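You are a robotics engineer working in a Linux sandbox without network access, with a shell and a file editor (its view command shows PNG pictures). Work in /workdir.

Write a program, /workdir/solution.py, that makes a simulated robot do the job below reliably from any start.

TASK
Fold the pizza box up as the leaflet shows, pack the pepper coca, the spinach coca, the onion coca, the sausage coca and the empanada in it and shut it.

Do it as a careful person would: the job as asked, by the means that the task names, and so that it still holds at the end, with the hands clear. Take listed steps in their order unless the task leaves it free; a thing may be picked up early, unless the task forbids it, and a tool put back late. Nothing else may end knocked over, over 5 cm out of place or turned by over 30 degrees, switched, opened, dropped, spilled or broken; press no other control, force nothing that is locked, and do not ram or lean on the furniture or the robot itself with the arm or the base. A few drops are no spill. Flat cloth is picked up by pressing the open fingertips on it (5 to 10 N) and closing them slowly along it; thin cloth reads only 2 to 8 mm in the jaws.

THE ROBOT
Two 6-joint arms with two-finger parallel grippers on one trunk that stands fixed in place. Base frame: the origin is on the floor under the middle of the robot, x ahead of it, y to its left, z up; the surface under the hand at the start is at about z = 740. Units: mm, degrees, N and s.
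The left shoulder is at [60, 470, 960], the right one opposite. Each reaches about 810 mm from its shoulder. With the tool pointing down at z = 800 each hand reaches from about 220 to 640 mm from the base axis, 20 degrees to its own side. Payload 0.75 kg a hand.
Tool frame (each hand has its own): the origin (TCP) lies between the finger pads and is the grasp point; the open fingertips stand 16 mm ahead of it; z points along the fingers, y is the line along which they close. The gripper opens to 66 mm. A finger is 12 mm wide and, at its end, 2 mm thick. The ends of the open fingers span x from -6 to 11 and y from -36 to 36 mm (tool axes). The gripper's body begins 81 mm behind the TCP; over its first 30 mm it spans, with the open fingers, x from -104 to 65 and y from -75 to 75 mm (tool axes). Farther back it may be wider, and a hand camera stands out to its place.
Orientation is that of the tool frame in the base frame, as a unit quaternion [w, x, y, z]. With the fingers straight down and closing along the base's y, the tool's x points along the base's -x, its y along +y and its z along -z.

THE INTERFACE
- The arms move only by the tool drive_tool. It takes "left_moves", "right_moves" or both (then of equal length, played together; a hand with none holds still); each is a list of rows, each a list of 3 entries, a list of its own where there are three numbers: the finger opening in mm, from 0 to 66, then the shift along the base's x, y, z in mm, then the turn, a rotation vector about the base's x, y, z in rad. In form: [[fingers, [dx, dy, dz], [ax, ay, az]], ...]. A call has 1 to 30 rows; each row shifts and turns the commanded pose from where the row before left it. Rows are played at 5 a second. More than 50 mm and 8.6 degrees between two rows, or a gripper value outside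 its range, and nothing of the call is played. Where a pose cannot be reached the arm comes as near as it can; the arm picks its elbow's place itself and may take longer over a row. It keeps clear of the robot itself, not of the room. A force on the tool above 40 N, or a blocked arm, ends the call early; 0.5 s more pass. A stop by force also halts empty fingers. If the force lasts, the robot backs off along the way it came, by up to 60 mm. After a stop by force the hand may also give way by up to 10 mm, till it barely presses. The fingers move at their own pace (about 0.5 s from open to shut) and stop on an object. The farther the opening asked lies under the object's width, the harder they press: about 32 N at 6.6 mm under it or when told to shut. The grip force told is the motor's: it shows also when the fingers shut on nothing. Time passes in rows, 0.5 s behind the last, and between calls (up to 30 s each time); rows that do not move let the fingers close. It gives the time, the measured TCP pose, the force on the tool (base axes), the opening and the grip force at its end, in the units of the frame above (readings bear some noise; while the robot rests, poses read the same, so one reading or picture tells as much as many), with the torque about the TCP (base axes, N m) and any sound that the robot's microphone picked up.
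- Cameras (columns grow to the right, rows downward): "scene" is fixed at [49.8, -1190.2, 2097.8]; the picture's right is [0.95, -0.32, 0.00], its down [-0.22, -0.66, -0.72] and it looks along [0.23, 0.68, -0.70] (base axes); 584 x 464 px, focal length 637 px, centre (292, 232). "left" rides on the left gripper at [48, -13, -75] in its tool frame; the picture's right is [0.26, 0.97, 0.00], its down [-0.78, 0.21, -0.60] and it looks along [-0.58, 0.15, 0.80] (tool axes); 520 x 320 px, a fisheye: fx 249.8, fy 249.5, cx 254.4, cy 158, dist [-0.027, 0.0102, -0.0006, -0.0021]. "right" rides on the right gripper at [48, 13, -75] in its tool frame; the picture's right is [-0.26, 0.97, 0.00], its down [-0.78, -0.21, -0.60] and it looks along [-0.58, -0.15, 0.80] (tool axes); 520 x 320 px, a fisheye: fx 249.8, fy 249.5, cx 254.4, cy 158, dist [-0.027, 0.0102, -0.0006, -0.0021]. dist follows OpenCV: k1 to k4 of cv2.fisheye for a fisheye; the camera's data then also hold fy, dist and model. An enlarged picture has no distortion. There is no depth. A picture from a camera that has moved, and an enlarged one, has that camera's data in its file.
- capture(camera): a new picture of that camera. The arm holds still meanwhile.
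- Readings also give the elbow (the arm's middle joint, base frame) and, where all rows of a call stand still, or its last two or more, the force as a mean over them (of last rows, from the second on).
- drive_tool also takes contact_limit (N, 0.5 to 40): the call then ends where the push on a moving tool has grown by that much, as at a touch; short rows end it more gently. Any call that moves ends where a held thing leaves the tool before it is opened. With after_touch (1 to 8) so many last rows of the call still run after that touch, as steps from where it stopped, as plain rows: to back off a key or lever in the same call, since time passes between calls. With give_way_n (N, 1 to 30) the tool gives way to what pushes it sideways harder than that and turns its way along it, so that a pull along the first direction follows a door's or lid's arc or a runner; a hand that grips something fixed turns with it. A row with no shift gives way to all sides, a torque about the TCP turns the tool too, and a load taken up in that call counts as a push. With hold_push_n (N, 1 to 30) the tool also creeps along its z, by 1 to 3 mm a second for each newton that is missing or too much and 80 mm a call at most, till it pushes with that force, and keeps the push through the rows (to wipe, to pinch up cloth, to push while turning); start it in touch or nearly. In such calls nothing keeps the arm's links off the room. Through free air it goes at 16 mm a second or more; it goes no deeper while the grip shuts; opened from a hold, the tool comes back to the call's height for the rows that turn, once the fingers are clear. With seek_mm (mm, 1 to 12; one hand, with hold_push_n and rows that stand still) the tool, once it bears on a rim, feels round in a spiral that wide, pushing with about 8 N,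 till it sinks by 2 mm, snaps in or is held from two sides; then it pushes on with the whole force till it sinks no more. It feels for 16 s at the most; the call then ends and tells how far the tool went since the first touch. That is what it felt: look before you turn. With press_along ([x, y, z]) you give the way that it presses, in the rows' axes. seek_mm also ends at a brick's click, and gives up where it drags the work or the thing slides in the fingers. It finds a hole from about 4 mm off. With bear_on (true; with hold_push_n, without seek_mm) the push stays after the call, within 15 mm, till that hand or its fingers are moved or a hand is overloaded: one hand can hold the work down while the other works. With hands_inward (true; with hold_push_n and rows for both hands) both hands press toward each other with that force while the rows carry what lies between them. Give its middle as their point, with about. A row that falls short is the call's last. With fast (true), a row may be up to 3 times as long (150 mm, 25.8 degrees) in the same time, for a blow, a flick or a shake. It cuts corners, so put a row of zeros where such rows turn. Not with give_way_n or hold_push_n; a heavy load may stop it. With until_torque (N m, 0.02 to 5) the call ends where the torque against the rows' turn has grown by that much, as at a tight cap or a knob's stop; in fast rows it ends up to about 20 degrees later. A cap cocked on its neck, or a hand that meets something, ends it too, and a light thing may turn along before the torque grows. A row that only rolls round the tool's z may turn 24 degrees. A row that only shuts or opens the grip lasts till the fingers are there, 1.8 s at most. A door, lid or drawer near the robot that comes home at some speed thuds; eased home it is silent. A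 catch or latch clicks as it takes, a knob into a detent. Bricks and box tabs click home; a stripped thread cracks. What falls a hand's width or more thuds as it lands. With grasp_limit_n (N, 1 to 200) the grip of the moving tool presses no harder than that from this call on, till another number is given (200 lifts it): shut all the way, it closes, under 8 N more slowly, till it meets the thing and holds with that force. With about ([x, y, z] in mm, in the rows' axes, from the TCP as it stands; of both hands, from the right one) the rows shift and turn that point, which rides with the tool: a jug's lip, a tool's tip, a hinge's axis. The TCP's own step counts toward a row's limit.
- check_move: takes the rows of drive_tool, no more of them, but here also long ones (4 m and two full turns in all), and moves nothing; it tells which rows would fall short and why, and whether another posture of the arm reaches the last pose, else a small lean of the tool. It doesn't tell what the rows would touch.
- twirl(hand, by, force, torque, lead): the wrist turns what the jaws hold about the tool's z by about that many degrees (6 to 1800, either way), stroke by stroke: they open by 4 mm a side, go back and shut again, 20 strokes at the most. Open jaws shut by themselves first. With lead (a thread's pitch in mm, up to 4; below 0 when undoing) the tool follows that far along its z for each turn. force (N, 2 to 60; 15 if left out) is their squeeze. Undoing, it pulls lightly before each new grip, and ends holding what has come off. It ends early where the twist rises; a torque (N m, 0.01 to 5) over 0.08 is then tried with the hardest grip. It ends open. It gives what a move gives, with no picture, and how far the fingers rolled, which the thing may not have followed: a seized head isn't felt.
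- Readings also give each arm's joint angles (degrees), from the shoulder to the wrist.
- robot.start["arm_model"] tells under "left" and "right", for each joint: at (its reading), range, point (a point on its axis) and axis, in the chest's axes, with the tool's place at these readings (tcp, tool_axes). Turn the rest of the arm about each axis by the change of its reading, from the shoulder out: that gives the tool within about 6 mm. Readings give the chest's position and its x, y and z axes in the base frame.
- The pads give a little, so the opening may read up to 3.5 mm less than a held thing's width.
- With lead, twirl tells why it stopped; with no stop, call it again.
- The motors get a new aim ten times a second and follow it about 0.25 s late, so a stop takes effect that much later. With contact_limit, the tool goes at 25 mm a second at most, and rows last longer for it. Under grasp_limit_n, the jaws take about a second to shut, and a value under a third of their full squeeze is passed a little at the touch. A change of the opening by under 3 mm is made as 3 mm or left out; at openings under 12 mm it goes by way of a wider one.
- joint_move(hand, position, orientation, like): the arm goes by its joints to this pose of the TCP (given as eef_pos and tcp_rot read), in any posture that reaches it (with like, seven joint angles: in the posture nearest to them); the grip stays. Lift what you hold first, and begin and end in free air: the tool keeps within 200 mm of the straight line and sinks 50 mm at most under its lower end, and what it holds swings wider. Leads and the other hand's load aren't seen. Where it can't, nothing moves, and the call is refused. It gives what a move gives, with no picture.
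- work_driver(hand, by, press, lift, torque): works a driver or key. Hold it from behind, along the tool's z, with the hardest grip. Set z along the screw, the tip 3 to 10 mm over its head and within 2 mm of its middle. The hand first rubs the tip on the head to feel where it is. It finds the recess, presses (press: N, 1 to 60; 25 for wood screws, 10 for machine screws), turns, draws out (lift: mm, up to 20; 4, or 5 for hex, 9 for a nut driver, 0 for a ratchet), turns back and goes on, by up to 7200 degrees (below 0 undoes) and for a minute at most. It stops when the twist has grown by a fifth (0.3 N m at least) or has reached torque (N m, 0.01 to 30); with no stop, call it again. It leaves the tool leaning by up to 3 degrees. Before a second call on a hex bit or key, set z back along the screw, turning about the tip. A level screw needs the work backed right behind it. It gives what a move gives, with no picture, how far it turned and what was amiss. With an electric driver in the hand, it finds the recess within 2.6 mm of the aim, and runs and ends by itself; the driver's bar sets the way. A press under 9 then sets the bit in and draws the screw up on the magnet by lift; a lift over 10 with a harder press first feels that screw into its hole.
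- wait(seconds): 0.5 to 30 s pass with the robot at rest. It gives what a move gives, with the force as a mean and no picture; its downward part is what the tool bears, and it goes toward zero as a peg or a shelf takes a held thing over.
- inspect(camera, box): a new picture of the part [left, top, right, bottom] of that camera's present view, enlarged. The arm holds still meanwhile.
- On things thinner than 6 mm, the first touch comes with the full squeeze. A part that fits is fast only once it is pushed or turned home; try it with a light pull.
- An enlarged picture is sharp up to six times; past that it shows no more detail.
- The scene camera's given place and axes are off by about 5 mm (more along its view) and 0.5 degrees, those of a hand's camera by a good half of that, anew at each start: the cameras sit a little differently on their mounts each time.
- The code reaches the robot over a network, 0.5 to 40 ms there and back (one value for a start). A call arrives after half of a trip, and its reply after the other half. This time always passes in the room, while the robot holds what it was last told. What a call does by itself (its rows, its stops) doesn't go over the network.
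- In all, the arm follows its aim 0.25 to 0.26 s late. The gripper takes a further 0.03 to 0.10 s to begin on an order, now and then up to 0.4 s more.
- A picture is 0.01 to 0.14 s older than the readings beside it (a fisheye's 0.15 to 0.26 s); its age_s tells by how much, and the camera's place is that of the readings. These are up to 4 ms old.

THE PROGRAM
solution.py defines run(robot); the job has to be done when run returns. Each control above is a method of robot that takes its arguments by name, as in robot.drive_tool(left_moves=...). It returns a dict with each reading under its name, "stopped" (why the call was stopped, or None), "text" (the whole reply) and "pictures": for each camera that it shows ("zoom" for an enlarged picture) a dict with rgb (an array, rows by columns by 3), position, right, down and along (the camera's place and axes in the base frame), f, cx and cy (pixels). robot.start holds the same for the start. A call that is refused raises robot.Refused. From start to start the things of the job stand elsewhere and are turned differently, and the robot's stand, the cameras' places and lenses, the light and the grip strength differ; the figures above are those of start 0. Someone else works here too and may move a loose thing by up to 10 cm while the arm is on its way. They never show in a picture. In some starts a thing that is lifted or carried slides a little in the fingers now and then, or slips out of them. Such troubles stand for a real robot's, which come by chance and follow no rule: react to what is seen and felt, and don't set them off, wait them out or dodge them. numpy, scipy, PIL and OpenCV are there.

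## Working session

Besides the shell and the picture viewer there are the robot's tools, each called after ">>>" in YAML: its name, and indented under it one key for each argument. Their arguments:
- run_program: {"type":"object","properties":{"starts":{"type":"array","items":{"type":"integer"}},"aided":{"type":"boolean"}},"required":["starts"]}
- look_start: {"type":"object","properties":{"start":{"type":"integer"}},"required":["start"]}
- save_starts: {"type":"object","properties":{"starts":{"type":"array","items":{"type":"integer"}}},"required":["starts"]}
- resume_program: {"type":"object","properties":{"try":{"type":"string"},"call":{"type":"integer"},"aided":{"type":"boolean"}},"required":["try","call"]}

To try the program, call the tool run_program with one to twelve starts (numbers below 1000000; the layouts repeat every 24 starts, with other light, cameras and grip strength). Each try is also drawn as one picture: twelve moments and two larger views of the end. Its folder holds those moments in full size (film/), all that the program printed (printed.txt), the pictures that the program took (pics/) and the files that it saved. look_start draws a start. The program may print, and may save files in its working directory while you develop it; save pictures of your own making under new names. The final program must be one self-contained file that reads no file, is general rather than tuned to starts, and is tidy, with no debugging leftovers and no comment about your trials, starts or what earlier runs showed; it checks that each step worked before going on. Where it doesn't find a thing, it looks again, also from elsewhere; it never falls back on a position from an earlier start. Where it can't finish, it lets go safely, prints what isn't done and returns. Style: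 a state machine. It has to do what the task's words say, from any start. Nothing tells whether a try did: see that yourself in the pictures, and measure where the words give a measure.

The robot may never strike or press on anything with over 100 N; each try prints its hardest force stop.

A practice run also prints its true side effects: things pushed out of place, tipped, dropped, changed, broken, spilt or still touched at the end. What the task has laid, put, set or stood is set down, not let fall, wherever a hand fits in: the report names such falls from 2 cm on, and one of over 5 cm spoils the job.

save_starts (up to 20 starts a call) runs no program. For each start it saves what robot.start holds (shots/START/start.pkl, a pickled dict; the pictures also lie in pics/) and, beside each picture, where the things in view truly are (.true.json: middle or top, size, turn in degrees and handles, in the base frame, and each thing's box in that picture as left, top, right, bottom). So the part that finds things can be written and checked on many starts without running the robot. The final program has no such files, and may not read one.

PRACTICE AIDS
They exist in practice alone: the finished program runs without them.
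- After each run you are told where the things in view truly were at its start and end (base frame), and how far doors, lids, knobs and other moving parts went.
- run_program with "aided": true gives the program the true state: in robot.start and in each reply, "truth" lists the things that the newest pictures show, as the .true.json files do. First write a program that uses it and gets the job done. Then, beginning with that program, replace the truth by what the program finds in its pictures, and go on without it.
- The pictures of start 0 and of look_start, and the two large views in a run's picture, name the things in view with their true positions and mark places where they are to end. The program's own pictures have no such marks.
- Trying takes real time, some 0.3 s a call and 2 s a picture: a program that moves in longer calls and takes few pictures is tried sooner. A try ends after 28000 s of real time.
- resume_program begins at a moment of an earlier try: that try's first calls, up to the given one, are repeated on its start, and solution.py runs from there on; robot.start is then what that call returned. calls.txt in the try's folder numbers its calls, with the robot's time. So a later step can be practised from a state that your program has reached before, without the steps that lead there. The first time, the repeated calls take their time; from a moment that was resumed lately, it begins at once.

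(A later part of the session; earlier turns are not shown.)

```bash
cd /workdir && cat src/d_vision.py src/e_room.py
```

```text
# ---------------------------------------------------------------- seeing the box

def sample(image, pixels):
    return ndimage.map_coordinates(image, [pixels[..., 1], pixels[..., 0]], order=1, mode="nearest")


def parabola_peak(profiles, index):
    """The fraction by which each profile's peak lies beside its highest sample."""
    a, b, c = (profiles[np.arange(len(index)), index + k] for k in (-1, 0, 1))
    return np.clip(0.5 * (a - c) / np.minimum(a - 2 * b + c, -1e-6), -1, 1)


class Picture:
    """A picture with its lens, and a mask of where it shows the room and not the robot."""

    def __init__(self, data, arm=None):
        self.rgb, self.arm = np.asarray(data["rgb"]), arm
        self.lens = {key: data.get(key) for key in ("f", "fy", "cx", "cy", "dist")}
        self.fisheye = data.get("model") == "fisheye"
        left, _, right = np.linalg.svd(np.c_[data["right"], data["down"], data["along"]])
        self.pose = pose(data["position"], left @ right)
        if arm:
            self.joints, self.mount = arm.read_joints(), inverse(arm.read_pose()) @ self.pose
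        self.pixel = 1 / data["f"]
        self.clear = np.zeros(self.rgb.shape[:2], np.uint8)
        self.clear[3:-3, 3:-3] = 1
        if self.fisheye:
            rows, columns = np.indices(self.clear.shape)
            self.clear[np.hypot(columns - data["cx"], rows - data["cy"]) > 245] = 0
        smooth = cv2.GaussianBlur(self.rgb.astype(np.float32), (0, 0), 0.6)
        self.white = np.maximum(smooth[..., 2] - 0.45 * smooth[..., 0], 0)
        self.scale = cv2.dilate(self.white, np.ones((7, 7), np.uint8)) + 0.3 * np.percentile(self.white, 95) + 3

    def project(self, points):
        """The pixels of points given in the camera's frame."""
        lens = self.lens
        if self.fisheye:
            radius = length(points[..., :2]) + 1e-9
            angle = np.minimum(np.arctan2(radius, points[..., 2]), 1.4)
            gain = angle * np.polyval([*lens["dist"][::-1], 1], angle ** 2) / radius
        else:
            gain = 1 / np.maximum(points[..., 2], 1e-3)
        focal = [lens["f"], lens["fy"] or lens["f"]]
        return points[..., :2] * gain[..., None] * focal + [lens["cx"] - 0.5, lens["cy"] - 0.5]

    def cells(self, pixels):
        """The nearest row and column, held within the picture."""
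        columns, rows = np.moveaxis(np.clip(np.rint(pixels), 0, np.array(self.clear.shape[::-1]) - 1).astype(int), -1, 0)
        return rows, columns

    def shows(self, pixels):
        return self.clear[self.cells(pixels)] > 0

    def hide(self, camera, parts):
        for part in parts:
            points = placed(inverse(camera), part)
            points = points[points[:, 2] > 0.2 * length(points)]
            if len(points) > 2:
                hull = cv2.convexHull(np.rint(self.project(points)).astype(np.int32))
                cv2.fillConvexPoly(self.clear, hull, 0)
                cv2.polylines(self.clear, [hull], True, 0, 5)

    def edge_maps(self, slack):
        """For twelve directions, how surely the white ends that way within some pixels."""
        gx, gy = (cv2.Sobel(self.white, cv2.CV_32F, *order) / (4 * self.scale) for order in ((1, 0), (0, 1)))
        strength = np.clip((np.hypot(gx, gy) - 0.08) / 0.17, 0, 1) * self.clear
        way = bearing(-gy, -gx)
        disc = cv2.getStructuringElement(cv2.MORPH_ELLIPSE, (2 * slack - 1,) * 2)
        return np.array([cv2.GaussianBlur(cv2.dilate(strength * (abs(wrapped(way - 30 * k)) < 27), disc), (0, 0), slack / 2)
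                         for k in range(12)])

    def find_edges(self, rays, across, reach):
        """How many pixels beside each ray the white ends, and whether it does so clearly."""
        steps = np.arange(-reach - 1.5, reach + 1.6, 0.5)
        pixels = self.project(rays[:, None] + across[:, None] * (steps * self.pixel)[:, None])
        white = sample(self.white, pixels)
        drop = (white[:, :-4] - white[:, 4:]) / sample(self.scale, pixels[:, 2:-2])
        steps, inner = steps[2:-2], drop[:, 1:-1]
        peaks = (inner >= drop[:, :-2]) & (inner > drop[:, 2:]) & (inner > 0.13) & self.shows(pixels[:, 3:-3])
        best = (peaks * np.minimum(inner, 0.35) / (1 + (steps[1:-1] / reach) ** 2 * 2)).argmax(1)
        return steps[best + 1] + 0.5 * parabola_peak(drop, best + 1), peaks.any(1)


def finger_lines(width):
    """Points on the fingertips' outlines, the way along each line, and a point inside that finger."""
    a, b = np.array([7.7, width / 2, FINGERTIP]), np.array([-2.6, width / 2, FINGERTIP])
    lines = ((a + Y, np.array([0.2, 0.46, -1]) * 18, 8), (a, b - a, 6), (b, np.array([-0.32, 0.09, -1]) * 25, 8))
    one = np.array([(start + way * share, unit(way), (2.5, width / 2 + 2, 6))
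                    for start, way, count in lines for share in np.linspace(0.2, 0.85, count)])
    return np.moveaxis(np.r_[one, one * [1, -1, 1]], 1, 0)


class Tracker:
    """A Kalman filter over each arm's joint offsets and camera mount, the box's place and its creases."""
    PLACE, ANGLES = slice(24, 27), slice(27, 27 + len(CREASES))
    SIZE = 27 + len(CREASES)
    PICTURE_DOUBT = np.r_[[0.4] * 3, [0.1] * 3, [0.4] * len(CREASES)]

    def __init__(self):
        self.x = np.zeros(self.SIZE)
        arm = [1.2, 1, 1, 2.5, 2, 1.5] + [3] * 3 + [0.3] * 3
        self.P = np.diag(np.array(arm * 2 + [300, 300, 90] + [0.2] * len(CREASES)) ** 2)

    @staticmethod
    def first(arm):
        return 0 if arm.name == "left" else 12

    def offsets(self, arm):
        return self.x[self.first(arm):][:6]

    @property
    def place(self):
        return self.x[self.PLACE].copy()

    @property
    def angles(self):
        return dict(zip(CREASES, self.x[self.ANGLES]))

    @property
    def doubts(self):
        return dict(zip(CREASES, np.sqrt(np.diag(self.P))[self.ANGLES]))

    @property
    def place_doubt(self):
        return np.sqrt(np.diag(self.P))[self.PLACE]

    def assume(self, index, value, doubt):
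        self.P[index, :] = self.P[:, index] = 0
        self.x[index], self.P[index, index] = value, doubt ** 2

    def assume_place(self, place, mm, degrees):
        for index, value, doubt in zip(range(24, 27), place, (mm, mm, degrees)):
            self.assume(index, value, doubt)

    def assume_angle(self, crease, angle, doubt):
        self.assume(27 + CREASES.index(crease), angle, doubt)

    def loosen(self, mm, degrees, creases=(), by=0.0):
        """The box may have moved by about so much, and some of its creases too."""
        doubt = np.r_[np.zeros(24), mm, mm, degrees, [by * (name in creases) for name in CREASES]]
        self.P += np.diag(doubt ** 2)

    def camera(self, picture, x=None):
        """Where a picture was truly taken from."""
        if picture.arm is None:
            return picture.pose
        own = (self.x if x is None else x)[self.first(picture.arm):]
        return picture.arm.linkage.pose(picture.joints + own[:6]) @ nudged(picture.mount, own[6:12])

    def fit_fingers(self, picture):
        """Find where the camera sits on the hand from the outlines of the fingertips."""
        arm = picture.arm
        span = slice(self.first(arm) + 6, self.first(arm) + 12)
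        mount = nudged(picture.mount, self.x[span])
        spread = self.P[span, span] + np.diag([0.25] * 3 + [0.06] * 3) ** 2
        points, along, inside = finger_lines(arm.width)
        image = cv2.GaussianBlur(picture.rgb.astype(np.float32).max(2), (0, 0), 0.7)

        def outline(change):
            at, ahead, within = picture.project(placed(inverse(nudged(mount, change)), [points, points + along, inside]))
            normal = unit((ahead - at)[:, ::-1] * [1, -1])
            return at, normal * np.sign(((at - within) * normal).sum(1))[:, None]

        change = np.zeros(6)
        if spread[0, 0] > 2:
            slides, logarithm, tries = grid(range(-26, 27), range(-26, 27))[:, None], np.log(image + 10), []
            for depth in np.arange(-7.5, 8, 2.5):
                at, normal = outline(np.r_[mount[:3, 2] * depth, 0, 0, 0])
                rise = sample(logarithm, at + slides + normal * 1.5) - sample(logarithm, at + slides - normal * 1.5)
                score = np.clip(rise, -0.5, 0.6).sum(1)
                tries.append((score.max(), *(-slides[score.argmax(), 0] * (105 - depth) * picture.pixel), depth))
            change[:3] = mount[:3, :3] @ max(tries)[1:]
        for reach in (4, 3, 2, 2):
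            at, normal = outline(change)
            steps = np.arange(-reach - 1, reach + 1.1, 0.5)
            profile = sample(image, at[:, None] + normal[:, None] * steps[:, None])
            rise = profile[:, 2:] - profile[:, :-2]
            best = rise[:, 1:-1].argmax(1) + 1
            error, clear = steps[best + 1] + 0.5 * parabola_peak(rise, best), rise[np.arange(len(at)), best] > 10
            J = np.stack([((outline(change + 0.1 * e)[0] - at) * normal).sum(1) / 0.1 for e in np.eye(6)], 1)
            weight = clear / (1 + (3 * error / reach) ** 2) ** 2 / 0.6 ** 2
            information = J.T @ (J * weight[:, None]) + inverse(spread)
            change += np.linalg.solve(information, J.T @ (weight * error) - inverse(spread) @ change)
        if (clear & (abs(error) < 1)).sum() > 24:
            gain = self.P[:, span] @ inverse(spread)
            self.x = self.x + gain @ change
            self.P = self.P - gain @ (spread - inverse(information)) @ gain.T

    def fit_box(self, picture):
        """Match the box's model to a picture. Tells whether it fitted."""
        fit, wrist = BoxFit(self, picture), self.first(picture.arm) + 3
        fit.search_place()
        fit.refine((4, 3) if self.P[wrist, wrist] < 0.3 else (12, 12, 9, 6, 4, 3))
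        fit.search_angles()
        fit.refine((4, 3, 2, 2))
        if fit.matched < 40 or fit.matched < 0.5 * fit.expected:
            return False
        self.x, self.P = fit.x[:self.SIZE], inverse(fit.information)[:self.SIZE, :self.SIZE]
        return True


class BoxFit:
    """One picture's match: a coarse search for the place and for doubtful creases, then a fine fit of all."""

    def __init__(self, tracker, picture):
        self.tracker, self.picture = tracker, picture
        self.prior = np.r_[tracker.x, np.zeros(len(tracker.PICTURE_DOUBT))]
        self.x = self.prior.copy()
        self.spread = np.diag(np.r_[np.zeros(tracker.SIZE), tracker.PICTURE_DOUBT ** 2])
        self.spread[:tracker.SIZE, :tracker.SIZE] = tracker.P
        self.information = inverse(self.spread)
        self.open = np.array([doubt > 2.5 for doubt in tracker.doubts.values()])
        self.matched = self.expected = 0

    def camera(self, x):
        """The camera's pose in the box's frame."""
        T = inverse(planar(x[Tracker.PLACE])) @ self.tracker.camera(self.picture, x)
        return nudged(T, x[Tracker.SIZE:][:6])

    def angles(self):
        return dict(zip(CREASES, self.x[Tracker.ANGLES] + self.x[Tracker.SIZE + 6:]))

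    def sensitivity(self):
        """How the camera's pose and the creases change with the state."""
        G, here, first = np.zeros((6 + len(CREASES), len(self.x))), self.camera(self.x), Tracker.first(self.picture.arm)
        for k in (*range(first, first + 12), 24, 25, 26):
            G[:6, k] = difference(self.camera(self.x + 0.05 * np.eye(len(self.x))[k]), here) / 0.05
        G[6:, Tracker.ANGLES], G[:, Tracker.SIZE:] = np.eye(len(CREASES)), np.eye(len(G))
        return G

    def settled(self):
        """The samples that hang on no crease whose angle is still open."""
        return ~SOLID.turns_with[:, self.open].any(1)[SOLID.panels]

    def support(self, maps, camera, points, across):
        """How well the picture bears out each edge point, seen from a camera or from each of many."""
        view = inverse(camera)
        at = self.picture.project(placed(view, points))
        way = self.picture.project(placed(view, points + across)) - at
        heading = np.rint(bearing(way[..., 1], way[..., 0]) / 30).astype(int) % 12
        return (maps[(heading, *self.picture.cells(at))] - 0.3) * self.picture.shows(at)

    def search_place(self):
        camera = self.camera(self.x)
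        G = self.sensitivity()[:6]
        doubt = np.sqrt(np.diag(G @ self.spread @ G.T))
        mm, degrees = self.tracker.place_doubt[:2].max() + doubt[3:5].max() * camera[2, 3] / 57, doubt[5]
        points, across, _ = SOLID.edges(self.angles(), camera[:3, 3], self.picture.pixel, self.settled())
        if len(points) < 20:
            return
        pick = np.linspace(0, len(points) - 1, min(len(points), 160)).astype(int)
        best = np.zeros(3)
        reach = np.clip(3 * np.array([mm, mm, degrees]), [4, 4, 1.5], [110, 110, 24])
        for _ in range(2):
            slack = int(np.clip(reach[0] / 9 / (camera[2, 3] * self.picture.pixel), 2, 8))
            moves = best + grid(*(np.linspace(-r, r, n) for r, n in zip(reach, (17, 17, 11))))
            score = self.support(self.picture.edge_maps(slack), inverse(planar(moves, 0)) @ camera, points[pick], across[pick])
            best = moves[(score.sum(1) - 0.5 * ((moves / [mm + 1, mm + 1, degrees + 0.5]) ** 2).sum(1)).argmax()]
            reach = reach / 4
            if slack == 2:
                break
        self.x[Tracker.PLACE] += np.r_[(planar(self.x[Tracker.PLACE])[:2, :2] @ best[:2]), best[2]]

    def search_angles(self):
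        maps, camera = self.picture.edge_maps(2), self.camera(self.x)
        for k in np.flatnonzero(self.open):
            name, index = CREASES[k], 27 + k
            self.open[k] = False
            among = SOLID.turns_with[SOLID.panels, k] & self.settled()
            doubt = np.sqrt(self.spread[index, index])
            tries = np.arange(-3 * doubt, 3 * doubt + 1, 0.7 if name in ("back wall", "lid") else 1.5)
            tries = tries[abs(self.prior[index] + tries - 65) < 125]
            scores = np.array([self.support(maps, camera, *SOLID.edges(
                {**self.angles(), name: self.prior[index] + off}, camera[:3, 3], self.picture.pixel, among)[:2]).sum()
                for off in tries])
            ranks = scores - 0.5 * (tries / doubt) ** 2
            best = ranks.argmax()
            rivals = ranks[abs(tries - tries[best]) > 12]
            if among.any() and scores[best] > 2 and ranks[best] > rivals.max(initial=-9) + 1:
                self.x[index] = self.prior[index] + tries[best]
            else:
                self.open[k] = True

    def refine(self, reaches):
        for reach in reaches:
            camera, angles, picture = self.camera(self.x), self.angles(), self.picture
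            points, across, index = SOLID.edges(angles, camera[:3, 3], picture.pixel, self.settled())
            keep = picture.shows(picture.project(placed(inverse(camera), points)))
            points, across, index = points[keep], across[keep], index[keep]
            sight = points - camera[:3, 3]
            span = length(sight) * picture.pixel
            error, found = picture.find_edges(unit(sight) @ camera[:3, :3], across @ camera[:3, :3], reach)
            hinges, axes = SOLID.crease_axes(angles)
            lever = (np.cross(axes, points[:, None] - hinges) * across[:, None]).sum(2) * SOLID.turns_with[SOLID.panels[index]]
            J = np.c_[-across, -np.radians(np.cross(sight, across)), np.radians(lever)] / span[:, None] @ self.sensitivity()
            doubt = 0.5 ** 2 + (SOLID.doubt[index] / span) ** 2
            change, slack = np.zeros(len(self.x)), inverse(self.spread)
            for scale in (reach / 2, reach / 3):
                weight = found / (1 + (error - J @ change) ** 2 / (scale ** 2 + doubt)) ** 2 / doubt / max(4, scale ** 2)
                self.information = J.T @ (J * weight[:, None]) + slack
                change = np.linalg.solve(self.information, J.T @ (weight * error) - slack @ (self.x - self.prior))
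            self.x += change
            self.matched, self.expected = (found & ((error - J @ change) ** 2 < 1 + doubt)).sum(), len(points)


# ---------------------------------------------------------------- seeing the room

class Chart:
    """A square grid laid over the table, on which pictures are drawn as if from above."""

    def __init__(self, corner, size, cell):
        self.corner, self.cell = np.array(corner, float), cell
        self.shape = tuple(int(side / cell) for side in size)
        self.points = (self.corner + cell * grid(*map(range, self.shape))).reshape(self.shape + (2,))

    def index(self, points):
        cells = np.clip(np.rint((points[..., :2] - self.corner) / self.cell), 0, np.array(self.shape) - 1).astype(int)
        return cells[..., 0], cells[..., 1]

    def draw(self, picture, camera, z=TABLE):
        """The picture's colours on the level plane at z, and where it shows that plane."""
        points = placed(inverse(camera), np.dstack([self.points, np.full(self.shape, z)]))
        pixels = picture.project(points).astype(np.float32)
        seen = picture.shows(pixels) & (points[..., 2] > 0.2 * length(points))
        return cv2.remap(picture.rgb, pixels, None, cv2.INTER_LINEAR).astype(np.float32), seen

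    def mask(self, polygons, margin=0.0):
        image = np.zeros(self.shape, np.uint8)
        for polygon in polygons:
            corners = np.rint((polygon[:, 1::-1] - self.corner[::-1]) / self.cell * 16).astype(np.int32)
            cv2.fillPoly(image, [corners], 1, shift=4)
        return self.distance(image > 0) <= margin

    def distance(self, mask):
        return cv2.distanceTransform(np.uint8(~mask), cv2.DIST_L2, 5) * self.cell

    def match(self, evidence, polygons, yaws, band):
        """The score and the (x, y, yaw) at which a shape best covers the evidence, with none in a band round it."""
        reach = self.cell * int(max(length(polygon).max() for polygon in polygons) / self.cell + band / self.cell + 1)
        stamp, found = Chart((-reach, -reach), (2 * reach + self.cell,) * 2, self.cell), []
        for yaw in yaws:
            distance = stamp.distance(stamp.mask([polygon @ turn(Z, yaw)[:2, :2].T for polygon in polygons]))
            inside, around = distance == 0, (distance > 0) & (distance <= band)
            kernel = np.float32(inside / inside.sum() - around / around.sum())
            score = cv2.filter2D(np.float32(evidence), -1, kernel, borderType=cv2.BORDER_CONSTANT)
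            found.append((score.max(), *self.points[np.unravel_index(score.argmax(), self.shape)], yaw))
        return max(found)[0], np.array(max(found)[1:])


TABLE_CHART = Chart((100, -850), (800, 1700), 4)


def redness(rgb):
    return np.log((rgb[..., 0] + 5) / (rgb[..., 2] + 5))


def whiteness(rgb, seen):
    """1 for white, -1 for brown, 0 for what is hidden or dark."""
    value = np.clip((0.38 - redness(rgb)) / 0.15, -1, 1)
    bright = rgb[..., 2] > 0.5 * np.percentile(rgb[..., 2][seen], 90)
    return value * seen * ((value < 0) | bright)


def find_blank(views):
    """Where the flat blank lies, roughly, from pictures and the poses of their cameras."""
    evidence = np.mean([whiteness(*TABLE_CHART.draw(*view)) for view in views], 0)
    return TABLE_CHART.match(evidence, [panel.outline for panel in PANELS.values()], range(0, 360, 4), 30)


class Room:
    """How high things stand on and round the table: the robot's stand, the leaflet and the boards."""
    BOARDS = ((265, 100), (180, 100))
    STAND_EDGE, STAND_TOP = 170, 833
    LEAFLET_SLOPE, LEAFLET_HEIGHT, LADEN_BOARD = 1.5, 275, 32
    FIRM_FROM = 280

    def __init__(self):
        self.boards = []
        self.leaflet = np.zeros(TABLE_CHART.shape, bool)
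        self.update()

    def chart(self, views, box):
        """Find the leaflet and the boards in pictures taken while the flat blank lies at this pose."""
        chart = TABLE_CHART
        blank = chart.mask([placed(box, np.pad(panel.outline, ((0, 0), (0, 1)))) for panel in PANELS.values()], 10)
        white = np.array([whiteness(*chart.draw(*view)) for view in views])
        ahead = (chart.points[..., 0] > 400) & ~blank
        solid = ahead & (white.max(0) > 0.5) & ((white < -0.5).sum(0) < 0.34 * (white > 0.5).sum(0))
        solid = cv2.morphologyEx(np.uint8(solid), cv2.MORPH_OPEN, np.ones((4, 4), np.uint8))
        self.leaflet = cv2.morphologyEx(solid, cv2.MORPH_CLOSE, np.ones((15, 15), np.uint8)) > 0
        self.find_boards(views, blank | self.leaflet)

    def find_boards(self, views, taken):
        chart, total, count = TABLE_CHART, 0, 0
        for view in views:
            rgb, seen = chart.draw(*view, TABLE + 10)
            wood = seen & (redness(rgb) > 0.4) & ~taken
            if wood.sum() > 500:
                yellow = np.log(rgb + 3) @ [-0.6, 1, -0.4]
                total, count = total + wood * np.clip((yellow - np.median(yellow[wood])) / 0.06 - 0.6, -1, 1), count + wood
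        evidence, self.boards = total / np.maximum(count, 1), []
        for side in (1, -1):
            half = np.where(side * chart.points[..., 1] > 0, evidence, -1)
            found = [(*chart.match(half, [rectangle(*size)[:, :2]], range(0, 180, 4), 16), size) for size in self.BOARDS]
            score, place, size = max(found, key=lambda match: match[0])
            if score > 0.5:
                self.boards.append((place, size))
        self.update()

    def update(self):
        chart = TABLE_CHART
        boards = chart.mask([placed(planar(place), rectangle(*size)) for place, size in self.boards])
        slope = np.minimum(chart.distance(~self.leaflet) * self.LEAFLET_SLOPE, self.LEAFLET_HEIGHT)
        heights = np.maximum(slope, boards * self.LADEN_BOARD)
        stand = chart.points[..., 0] <= self.STAND_EDGE
        heights[stand] = self.STAND_TOP - TABLE
        self.room_left = chart.distance(boards | self.leaflet)
        levels = np.arange(0, 300, 10)
        spans = np.array([chart.distance(heights > level) for level in levels], np.float32)
        above = np.maximum(levels[:, None] - levels - 5, 0)
        self.gaps = np.array([np.hypot(spans, rise[:, None, None]).min(0) for rise in above], np.float32)

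    def gap(self, points):
        """How far points are from the things in the room."""
        level = np.clip((points[..., 2] - TABLE) // 10, 0, len(self.gaps) - 1).astype(int)
        return self.gaps[(level, *TABLE_CHART.index(points))]

    def ease(self, paths):
        """How well the hand stays clear of the room along each path; below 0 it does not."""
        body, fingers = placed(paths, HAND_CORNERS), placed(paths, FINGER_CORNERS)
        return np.min([(self.gap(body).min(-1) - 8) / 6, (self.gap(fingers).min(-1) - 4) / 6,
                       (body[..., 2].min(-1) - TABLE - 12) / 6], axis=(0, -1))

    def card_gap(self, boxes, angles):
        """How far the box, at each of these poses, lies from the boards and the leaflet."""
        rim = np.unique(np.rint(card_points(angles)[:, :2] / 12) * 12, axis=0)
        rim = rim[(cKDTree(rim).query(rim, 5)[0][:, -1] > 13)]
        return self.room_left[TABLE_CHART.index(placed(boxes, np.pad(rim, ((0, 0), (0, 1)))))].min(-1)
```

```bash
cd /workdir && cat src/f_rig.py src/z_job.py dev/shim.py b.sh p.sh
```

```text
# ---------------------------------------------------------------- the robot

class Rig:
    """Both arms with their cameras, and what is known of the box and the room."""
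    MOST_ROWS, ROW_SHIFT, ROW_TURN = 30, 49.0, 8.5

    def __init__(self, robot):
        self.robot, self.reply = robot, robot.start
        self.tracker, self.room = Tracker(), Room()
        self.arms = Arm(self, "left"), Arm(self, "right")

    @property
    def box(self):
        return planar(self.tracker.place)

    @property
    def angles(self):
        return self.tracker.angles

    # ---- moving

    def move(self, ways, pace=30, spin=6, free=False, late=False, laden=False, **options):
        """Play each arm's steps together.

        free: the move ends in free air. late: the fingers keep time with the arm, which lags a row.
        laden: a thing leaving the fingers ends the move.
        """
        plans = {arm: arm.plan(steps, pace, spin) for arm, steps in ways.items()}
        count = max(map(len, plans.values())) + free + late
        for arm, plan in plans.items():
            plan += plan[-1:] * (count - len(plan))
            if late:
                plan[:] = [state._replace(width=before.width) for state, before in zip(plan, [arm.drive] + plan)]
        done = false_alarms = 0
        while done < count:
            rows, reached = self.rows(plans, done)
            self.reply = self.robot.drive_tool(**{f"{arm.name}_moves": rows[arm] for arm in plans}, **options)
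            why = self.reply["stopped"]
            if why:
                for arm in plans:
                    arm.take_stop()
                false_alarms += 1
                if laden or "held thing" not in why or false_alarms > 3:
                    raise Stopped(why)
                row = re.search(r"row (\d+)", why)
                done = reached[min(int(row.group(1)), len(reached)) - 1] if row else done
                continue
            done = reached[-1] + 1
            for arm, plan in plans.items():
                arm.drive = plan[done - 1]
                if any(key.startswith(f"{arm.name} hand out") for key in self.reply):
                    arm.take_shortfall()
        if free:
            for arm in plans:
                arm.learn_bias()

    def rows(self, plans, first):
        """As many rows as one call takes, and for each the state that it leads to."""
        rows, reached = {arm: [] for arm in plans}, []
        last = {arm: arm.drive.command for arm in plans}
        for k in range(first, max(map(len, plans.values()))):
            ways = {arm: difference(plan[k].command, last[arm]) for arm, plan in plans.items()}
            parts = int(max(max(length(w[:3]) / self.ROW_SHIFT, length(w[3:]) / self.ROW_TURN) for w in ways.values())) + 1
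            if len(reached) + parts > self.MOST_ROWS:
                break
            for arm, way in ways.items():
                rows[arm] += [[plans[arm][k].width, list(way[:3] / parts), list(np.radians(way[3:]) / parts)]] * parts
                last[arm] = plans[arm][k].command
            reached += [k] * parts
        return rows, reached

    def wait(self, seconds):
        while seconds >= 0.5:
            self.reply = self.robot.wait(seconds=float(min(seconds, 30)))
            seconds -= 30

    def safe_height(self):
        return TABLE + max(card_corners(self.angles)[:, 2].max(), 30) + FINGERTIP + 30

    def fly(self, arm, goal, width=OPEN):
        arm.glide(*arm.route(goal, width, self.safe_height()))

    def park(self, *arms):
        goals = {arm: pose((300, 380 * arm.side, 980), DOWN) for arm in arms or self.arms}
        ways = {arm: arm.route(goal, OPEN, self.safe_height()) for arm, goal in goals.items()
                if length(difference(goal, arm.aim)) > 25}
        if ways:
            self.move(ways, pace=45, spin=8, free=True)

    # ---- looking

    def picture(self, arm):
        reply = self.robot.capture(camera=arm.name)
        if f"{arm.name}_eef_pos" in reply:
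            self.reply = reply
        return self.masked(arm, reply["pictures"][arm.name])

    def masked(self, arm, data):
        picture = Picture(data, arm)
        if arm.width > 30:
            self.tracker.fit_fingers(picture)
        parts = hand_parts(arm.pose, arm.width)[:2] + arm.other.linkage.parts(arm.other.pose, arm.other.width)
        picture.hide(self.tracker.camera(picture), parts)
        return picture

    def look(self, arm):
        """Update the box from where this hand is. Tells whether the box was found."""
        return self.tracker.fit_box(self.picture(arm))

    def vantages(self, target):
        """Hands and poses from which a point is well seen, the handiest first."""
        for arm in sorted(self.arms, key=lambda arm: length(target - arm.linkage.shoulder)):
            out = arm.outward(target)
            views = (pose(target + [-60, 50 * arm.side, 230], DOWN), pose(target - 110 * out + 170 * Z, arm.natural(target)),
                     pose(target + [-130, 150 * arm.side, 280], DOWN))
            for view in views:
                view[2, 3] = max(view[2, 3], self.safe_height())
                if self.comfort(arm, view[None]) > 0.3:
                    yield arm, view

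    def comfort(self, arm, paths):
        """How well an arm can play each path, in its joints and clear of the room."""
        ease = np.array(arm.ease(paths))
        likely = ease > 0
        ease[likely] = np.minimum(ease[likely], self.room.ease(paths[likely]))
        return ease

    def inspect(self, creases=(), within=1.0, spot=None):
        """Look at the box until its place and these creases are known well. Tells whether they are."""
        poses = panel_poses(self.angles)
        middles = [placed(poses[name], PANEL_POINTS[name].mean(0)) for name in creases]
        spot = np.mean(middles + [Y * 30], 0) * [1, 1, 0] if spot is None else spot
        for arm, view in self.vantages(placed(self.box, spot)):
            self.park(arm.other)
            self.fly(arm, view)
            if not self.look(arm):
                self.tracker.loosen(15, 4)
            elif self.tracker.place_doubt[2] < 1 and all(self.tracker.doubts[name] < within for name in creases):
                return True
        return False


# ---------------------------------------------------------------- the job

class Job:
    """The state machine. Each state does one step and names the next."""
    AT_EASE = 0.35

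    def __init__(self, robot):
        self.rig = Rig(robot)
        self.tracker = self.rig.tracker
        self.tries, self.bends = {}, {}

    def run(self, state="survey"):
        while state:
            try:
                state = self.step(state)
            except Stopped:
                state = "recover"

    def step(self, state):
        return getattr(self, state)()

    def attempt(self, what, most):
        """Count a try at something, and tell how many came before it."""
        self.tries[what] = self.tries.get(what, 0) + 1
        if self.tries[what] > most:
            raise Stuck(f"{what} did not work in {most} tries")
        return self.tries[what] - 1

    # ---- finding things

    def survey(self):
        """Find the blank, learn the arms' offsets on it, and chart the table."""
        rig, first = self.rig, self.rig.robot.start["pictures"]
        pictures = [rig.masked(arm, first[arm.name]) for arm in rig.arms]
        for y, tipped in ((170, -12), (170, 15), (450, 18), (420, -8)):
            views = {arm: pose((330 + 3 * tipped, y * arm.side, 1060), attitude(lean(X, tipped), Y)) for arm in rig.arms}
            rig.move({arm: arm.route(view, OPEN) for arm, view in views.items()}, 45, 8, free=True)
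            pictures += [rig.picture(arm) for arm in rig.arms]
        views = [(picture, self.tracker.camera(picture)) for picture in [Picture(first["scene"])] + pictures[:6]]
        self.tracker.assume_place(find_blank(views)[1], 15, 3)
        for picture in pictures[2:6] + pictures[:2]:
            self.tracker.fit_box(picture)
        rig.room.chart([(picture, self.tracker.camera(picture)) for picture in pictures], rig.box)
        for arm in rig.arms:
            self.calibrate(arm)
        rig.room.chart([(picture, self.tracker.camera(picture)) for picture in pictures], rig.box)
        return "decide"

    def calibrate(self, arm):
        rig = self.rig
        spots = placed(rig.box, grid((-40, 0, 40), range(-100, 260, 20), (0,)))
        spot = spots[(abs(length((spots - arm.linkage.shoulder)[:, :2]) - 470) + abs(spots[:, 0] - 380) / 3).argmin()]
        for shift, tipped, roll in (((-20, 50, 140), 0, 0), ((30, 20, 130), 10, -50), ((0, 0, 110), 10, 50)):
            point = spot + np.multiply(shift, [1, arm.side, 1])
            rig.fly(arm, pose(point, arm.natural(point, tipped) @ turn(Z, roll * arm.side)))
            rig.look(arm)
        rig.park(arm)

    def recover(self):
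        """After a move that ended early: let go, draw back and look again."""
        rig = self.rig
        self.attempt("getting clear", 25)
        for arm in rig.arms:
            arm.fixed_lag = None
        rig.move({arm: [Step(None, max(arm.width, 24), NO_FORCE), STILL] for arm in rig.arms})
        rig.move({arm: [Step(backed(arm.aim, 60))] for arm in rig.arms if arm.aim[2, 3] < 900} or {rig.arms[0]: [STILL]}, 15, free=True)
        self.tracker.loosen(15, 5, CREASES, 1)
        rig.inspect([name for name, doubt in self.tracker.doubts.items() if doubt > 2.5])
        return "decide"

    # ---- choosing the next step

    def decide(self):
        angles = self.rig.angles
        if any(angles[name] < 89 for name in SIDES):
            return "fold_side"
        if any(angles[name] < 74 for name in FRONT_EARS) or any(angles[name] < 89 for name in BACK_EARS):
            return "fold_ear"
        return None

    def groups(self):
        """The moves that lie ahead, in groups that one place of the box should suit."""
        rig, sides = self.rig, dict.fromkeys(SIDES, 90)
        return {"sides": [skill for name in SIDES for skill in (Pry(rig, name, {}), Press(rig, name, angles={}))],
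                "ears": [Twist(rig, name, 170, angles=sides) for name in FRONT_EARS + BACK_EARS]}

    def make_room_for(self, skill, group):
        """Slide the box to where a move can be made, unless it lies so. Tells whether it did lie so."""
        rig, here = self.rig, self.tracker.place
        now = skill.comfort(rig.box[None])[0]
        if now > self.AT_EASE:
            return True
        straight = 180 * np.round(here[2] / 180)
        places = grid(range(340, 440, 8), range(-150, 200, 16), straight + np.arange(-30, 31, 6))
        gap = np.min([rig.room.card_gap(planar(here + (places - here) * share), rig.angles) + 20 * (1 - share)
                      for share in (0.33, 0.67, 1)], 0)
        places, gap = places[gap > 10], gap[gap > 10]
        comfort = np.minimum(skill.comfort(planar(places)), 1)
        keep = comfort > min(comfort.max(initial=0) - 0.3, 0.6)
        if not keep.any() or comfort.max() < now + 0.15:
            if now < 0:
                raise Stuck("there is no place where the hands reach the box")
            return True
        places, merit = places[keep], (3 * comfort + np.minimum(gap, 30) / 30)[keep]
        groups = self.groups()
        for weight, name in zip((1, 0.3), list(groups)[list(groups).index(group):]):
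            merit += weight * sum(np.clip(other.comfort(planar(places)), 0, 1) for other in groups[name])
        self.attempt("sliding the box", 20)
        drag(rig, places[(merit - length((places - here) * [1, 1, 3]) / 300).argmax()])
        rig.inspect()
        return False

    def bend_for(self, name, rest, first):
        """How far to bend a crease so that it comes to rest at an angle, learning from the last try."""
        last, now = self.bends.get(name), self.rig.angles[name]
        return first if last is None else last + (rest - now) / 0.63 * (abs(rest - now) < 15)

    # ---- folding

    def fold_flap(self, name, group, rest, first_bend, seconds):
        """One step in folding a side, a wing or the flap."""
        rig = self.rig
        if rig.angles[name] < 7:
            skill, what, most = Pry(rig, name), f"lifting the {name}", 10
        else:
            skill, what, most = Press(rig, name, self.bend_for(name, rest, first_bend), seconds), f"folding the {name}", 7
        if self.make_room_for(skill, group):
            skill.choose(self.attempt(what, most) // 2)
            rig.park(skill.arm.other)
            skill.run()
            if isinstance(skill, Press):
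                self.bends[name] = skill.goal
            rig.inspect([name for name, doubt in self.tracker.doubts.items() if doubt > 2.5], 2 if isinstance(skill, Pry) else 1)
        return "decide"

    def fold_side(self):
        angles = self.rig.angles
        name = min((name for name in SIDES if angles[name] < 89), key=lambda name: angles[name] > 7)
        return self.fold_flap(name, "sides", 92.5, 150, 45)

    def fold_ear(self):
        rig, angles = self.rig, self.rig.angles
        name = next(name for name in FRONT_EARS + BACK_EARS if angles[name] < (74 if name in FRONT_EARS else 89))
        rest, first, seconds = (82, 155, 0) if name in FRONT_EARS else (95, 168, 30)
        skill = Twist(rig, name, min(self.bend_for(name, rest, first), 180), seconds)
        if self.make_room_for(skill, "ears"):
            self.attempt(f"folding the {name}", 6)
            rig.park(skill.choose().arm.other)
            skill.run()
            self.bends[name] = skill.goal
            rig.inspect([name], 1.5)
        return "decide"


def run(robot):
    Job(robot).run()


# ======== development shim
import pickle as _pk, sys as _sys, time as _time, traceback as _tb, copy as _copy
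np.set_printoptions(precision=1, suppress=True, linewidth=200)
_LOG = []; _MARKS = {}; _LOOKS = []; _TXT = []; _G = {'n': 0, 'T': {}, 'fresh': set()}
RESUME = None; UNTIL = None; PATCH = None
def _short(n): return ''.join(w[0] for w in n.split()).upper().replace('LW', 'W') if n != 'lid' else 'L'
def _where():
    f = _sys._getframe(2); out = []
    while f:
        n = f.f_code.co_name
        if n[0] not in '_<' and n not in ('move', 'glide', 'run', 'step'): out.append(f'{n}:{f.f_lineno}' if not out else n)
        if n == 'run': break
        f = f.f_back
    return '<'.join(out[:3])
def say(*a): _TXT.append(f"{_G['n']} " + ' '.join(map(str, a)))
def _truth():
    T = _G['T']; b = T.get('pizza box')
    return (np.r_[b['centre'][:2], b['yaw'], b['tilt']] if b else None), {n: t['now'] for n, t in T.items() if 'now' in t}, set(_G['fresh'])
class _Robot:
    def __init__(s, r): s.r = r; s.start = r.start; s.Refused = r.Refused; s._note(r.start)
    def _note(s, r):
        tr = r.get('truth') or []
        for t in tr: _G['T'][t['name'].replace('pizza box ', '')] = t
        _G['fresh'] = {t['name'].replace('pizza box ', '') for t in tr}
    def __getattr__(s, name):
        def _call(**kw):
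            w = _where(); _G['n'] += 1; r = getattr(s.r, name)(**kw); s._note(r); rig = _G['job'].rig
            if r.get('stopped'): say('STOP', w, r['stopped'][:90])
            if r.get('heard'): say('HEARD', w, r['heard'])
            for k in r:
                if ' hand out' in k: say('SHORT', w, k, str(r[k])[-70:])
            _LOG.append(dict(n=_G['n'], what=name, where=w, r={k: v for k, v in r.items() if k not in ('pictures', 'truth', 'text')}, truth=_truth(), x=rig.tracker.x.copy(),
                             foods={n: t for n, t in _G['T'].items() if n in _G['fresh'] and ('coca' in n or n == 'empanada')}))
            return r
        return _call
_move = Rig.move
def _move2(s, ways, *a, **k):
    try: return _move(s, ways, *a, **k)
    finally: _LOG[-1]['drive'] = {a.name: tuple(a.drive) for a in ways}
Rig.move = _move2
_fit = Tracker.fit_box
def _fit2(s, p):
    x0, P0 = s.x.copy(), s.P.copy(); t = _time.process_time(); ok = _fit(s, p)
    if p.arm: _LOOKS.append(dict(n=p.n, arm=p.arm.name, joints=p.joints, mount=p.mount, clear=np.packbits(p.clear), x0=x0, P0=P0, x=s.x.copy(), sd=np.sqrt(np.diag(s.P)), ok=ok, truth=_truth(), t=_time.process_time() - t, where=_where()))
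    if not ok: say('NOFIT', p.n, _where())
    return ok
Tracker.fit_box = _fit2
_pinit = Picture.__init__
def _pinit2(s, *a, **k): _pinit(s, *a, **k); s.n = _G['n']
Picture.__init__ = _pinit2
def _state(job):
    rig = job.rig
    return _copy.deepcopy(dict(x=rig.tracker.x, P=rig.tracker.P, arms=[(tuple(a.drive), a.bias) for a in rig.arms], room=rig.room.__dict__, T=_G['T'],
        job={k: v for k, v in job.__dict__.items() if k not in ('rig', 'tracker')}, reply={k: v for k, v in rig.reply.items() if k not in ('pictures',)}))
_step = Job.step
def _step2(s, state):
    _MARKS[_G['n']] = (state, _state(s))
    if UNTIL and UNTIL(s, state): return None
    nxt = _step(s, state); b, A, fresh = _truth(); E = s.rig.angles; D = s.tracker.doubts; old = _G.get('E', {}); _G['E'] = E
    txt = ' '.join(f"{_short(n)}={E[n]:.0f}" + (f"~{D[n]:.0f}" if D[n] > 2 else '') + (f"({A[n]:.0f})" if n in A and abs(A[n] - E[n]) > 1.5 else '') for n in E
                   if abs(E[n] - old.get(n, 0)) > 1.5 or n in fresh and abs(A[n] - E[n]) > 3)
    err = '' if b is None or abs(wrapped(s.tracker.place - b[:3])).max() < 3 else f' err{wrapped(s.tracker.place - b[:3]).round().astype(int)}'
    say(f"{state}>{nxt}", *s.tracker.place.round().astype(int), txt + err)
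    return nxt
Job.step = _step2
def run(robot):
    t0 = _time.time(); r = _Robot(robot); job = _G['job'] = Job(r); state = 'survey'
    try:
        if robot.start.get('time', 0) > 0.5:
            _MARKS.update({k: v for k, v in _pk.load(open(f'/workdir/runs/{RESUME[0]}/marks.pkl', 'rb')).items() if k <= RESUME[1]}); state, m = _MARKS[RESUME[1]]; m = _copy.deepcopy(m); _G['n'] = RESUME[1]
            rig = job.rig; rig.tracker.x, rig.tracker.P, rig.reply = m['x'], m['P'], m['reply']; rig.room.__dict__.update(m['room']); job.__dict__.update(m['job']); _G['T'] = {**m['T'], **_G['T']}; _G['E'] = rig.angles
            for a, (d, b) in zip(rig.arms, m['arms']): a.drive, a.bias = Drive(*d), b
            if len(RESUME) > 2: state = RESUME[2]
        if PATCH: PATCH(job)
        job.run(state)
    except Exception: say('CRASH', _tb.format_exc()[-700:])
    say(f'end real {_time.time() - t0:.0f}s cpu {_time.process_time():.0f}s sim {job.rig.reply["time"]:.0f}s')
    _pk.dump((_LOG, _LOOKS), open('log.pkl', 'wb')); _pk.dump(_MARKS, open('marks.pkl', 'wb')); open('say.txt', 'w').write('\n'.join(_TXT) + '\n'); print(' ' * 1700)
cd /workdir; cat src/*.py dev/shim.py > solution.py; for l in "$@"; do echo "$l" >> solution.py; done; python3 -m py_compile solution.py
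R=$(ls -d /workdir/runs/* | tail -${2:-1}); for r in $R; do echo "# $(basename $r)"; sed 's/  */ /g;s/\[ /[/g' $r/say.txt | cut -c1-170 | tail -${1:-60}; done
```

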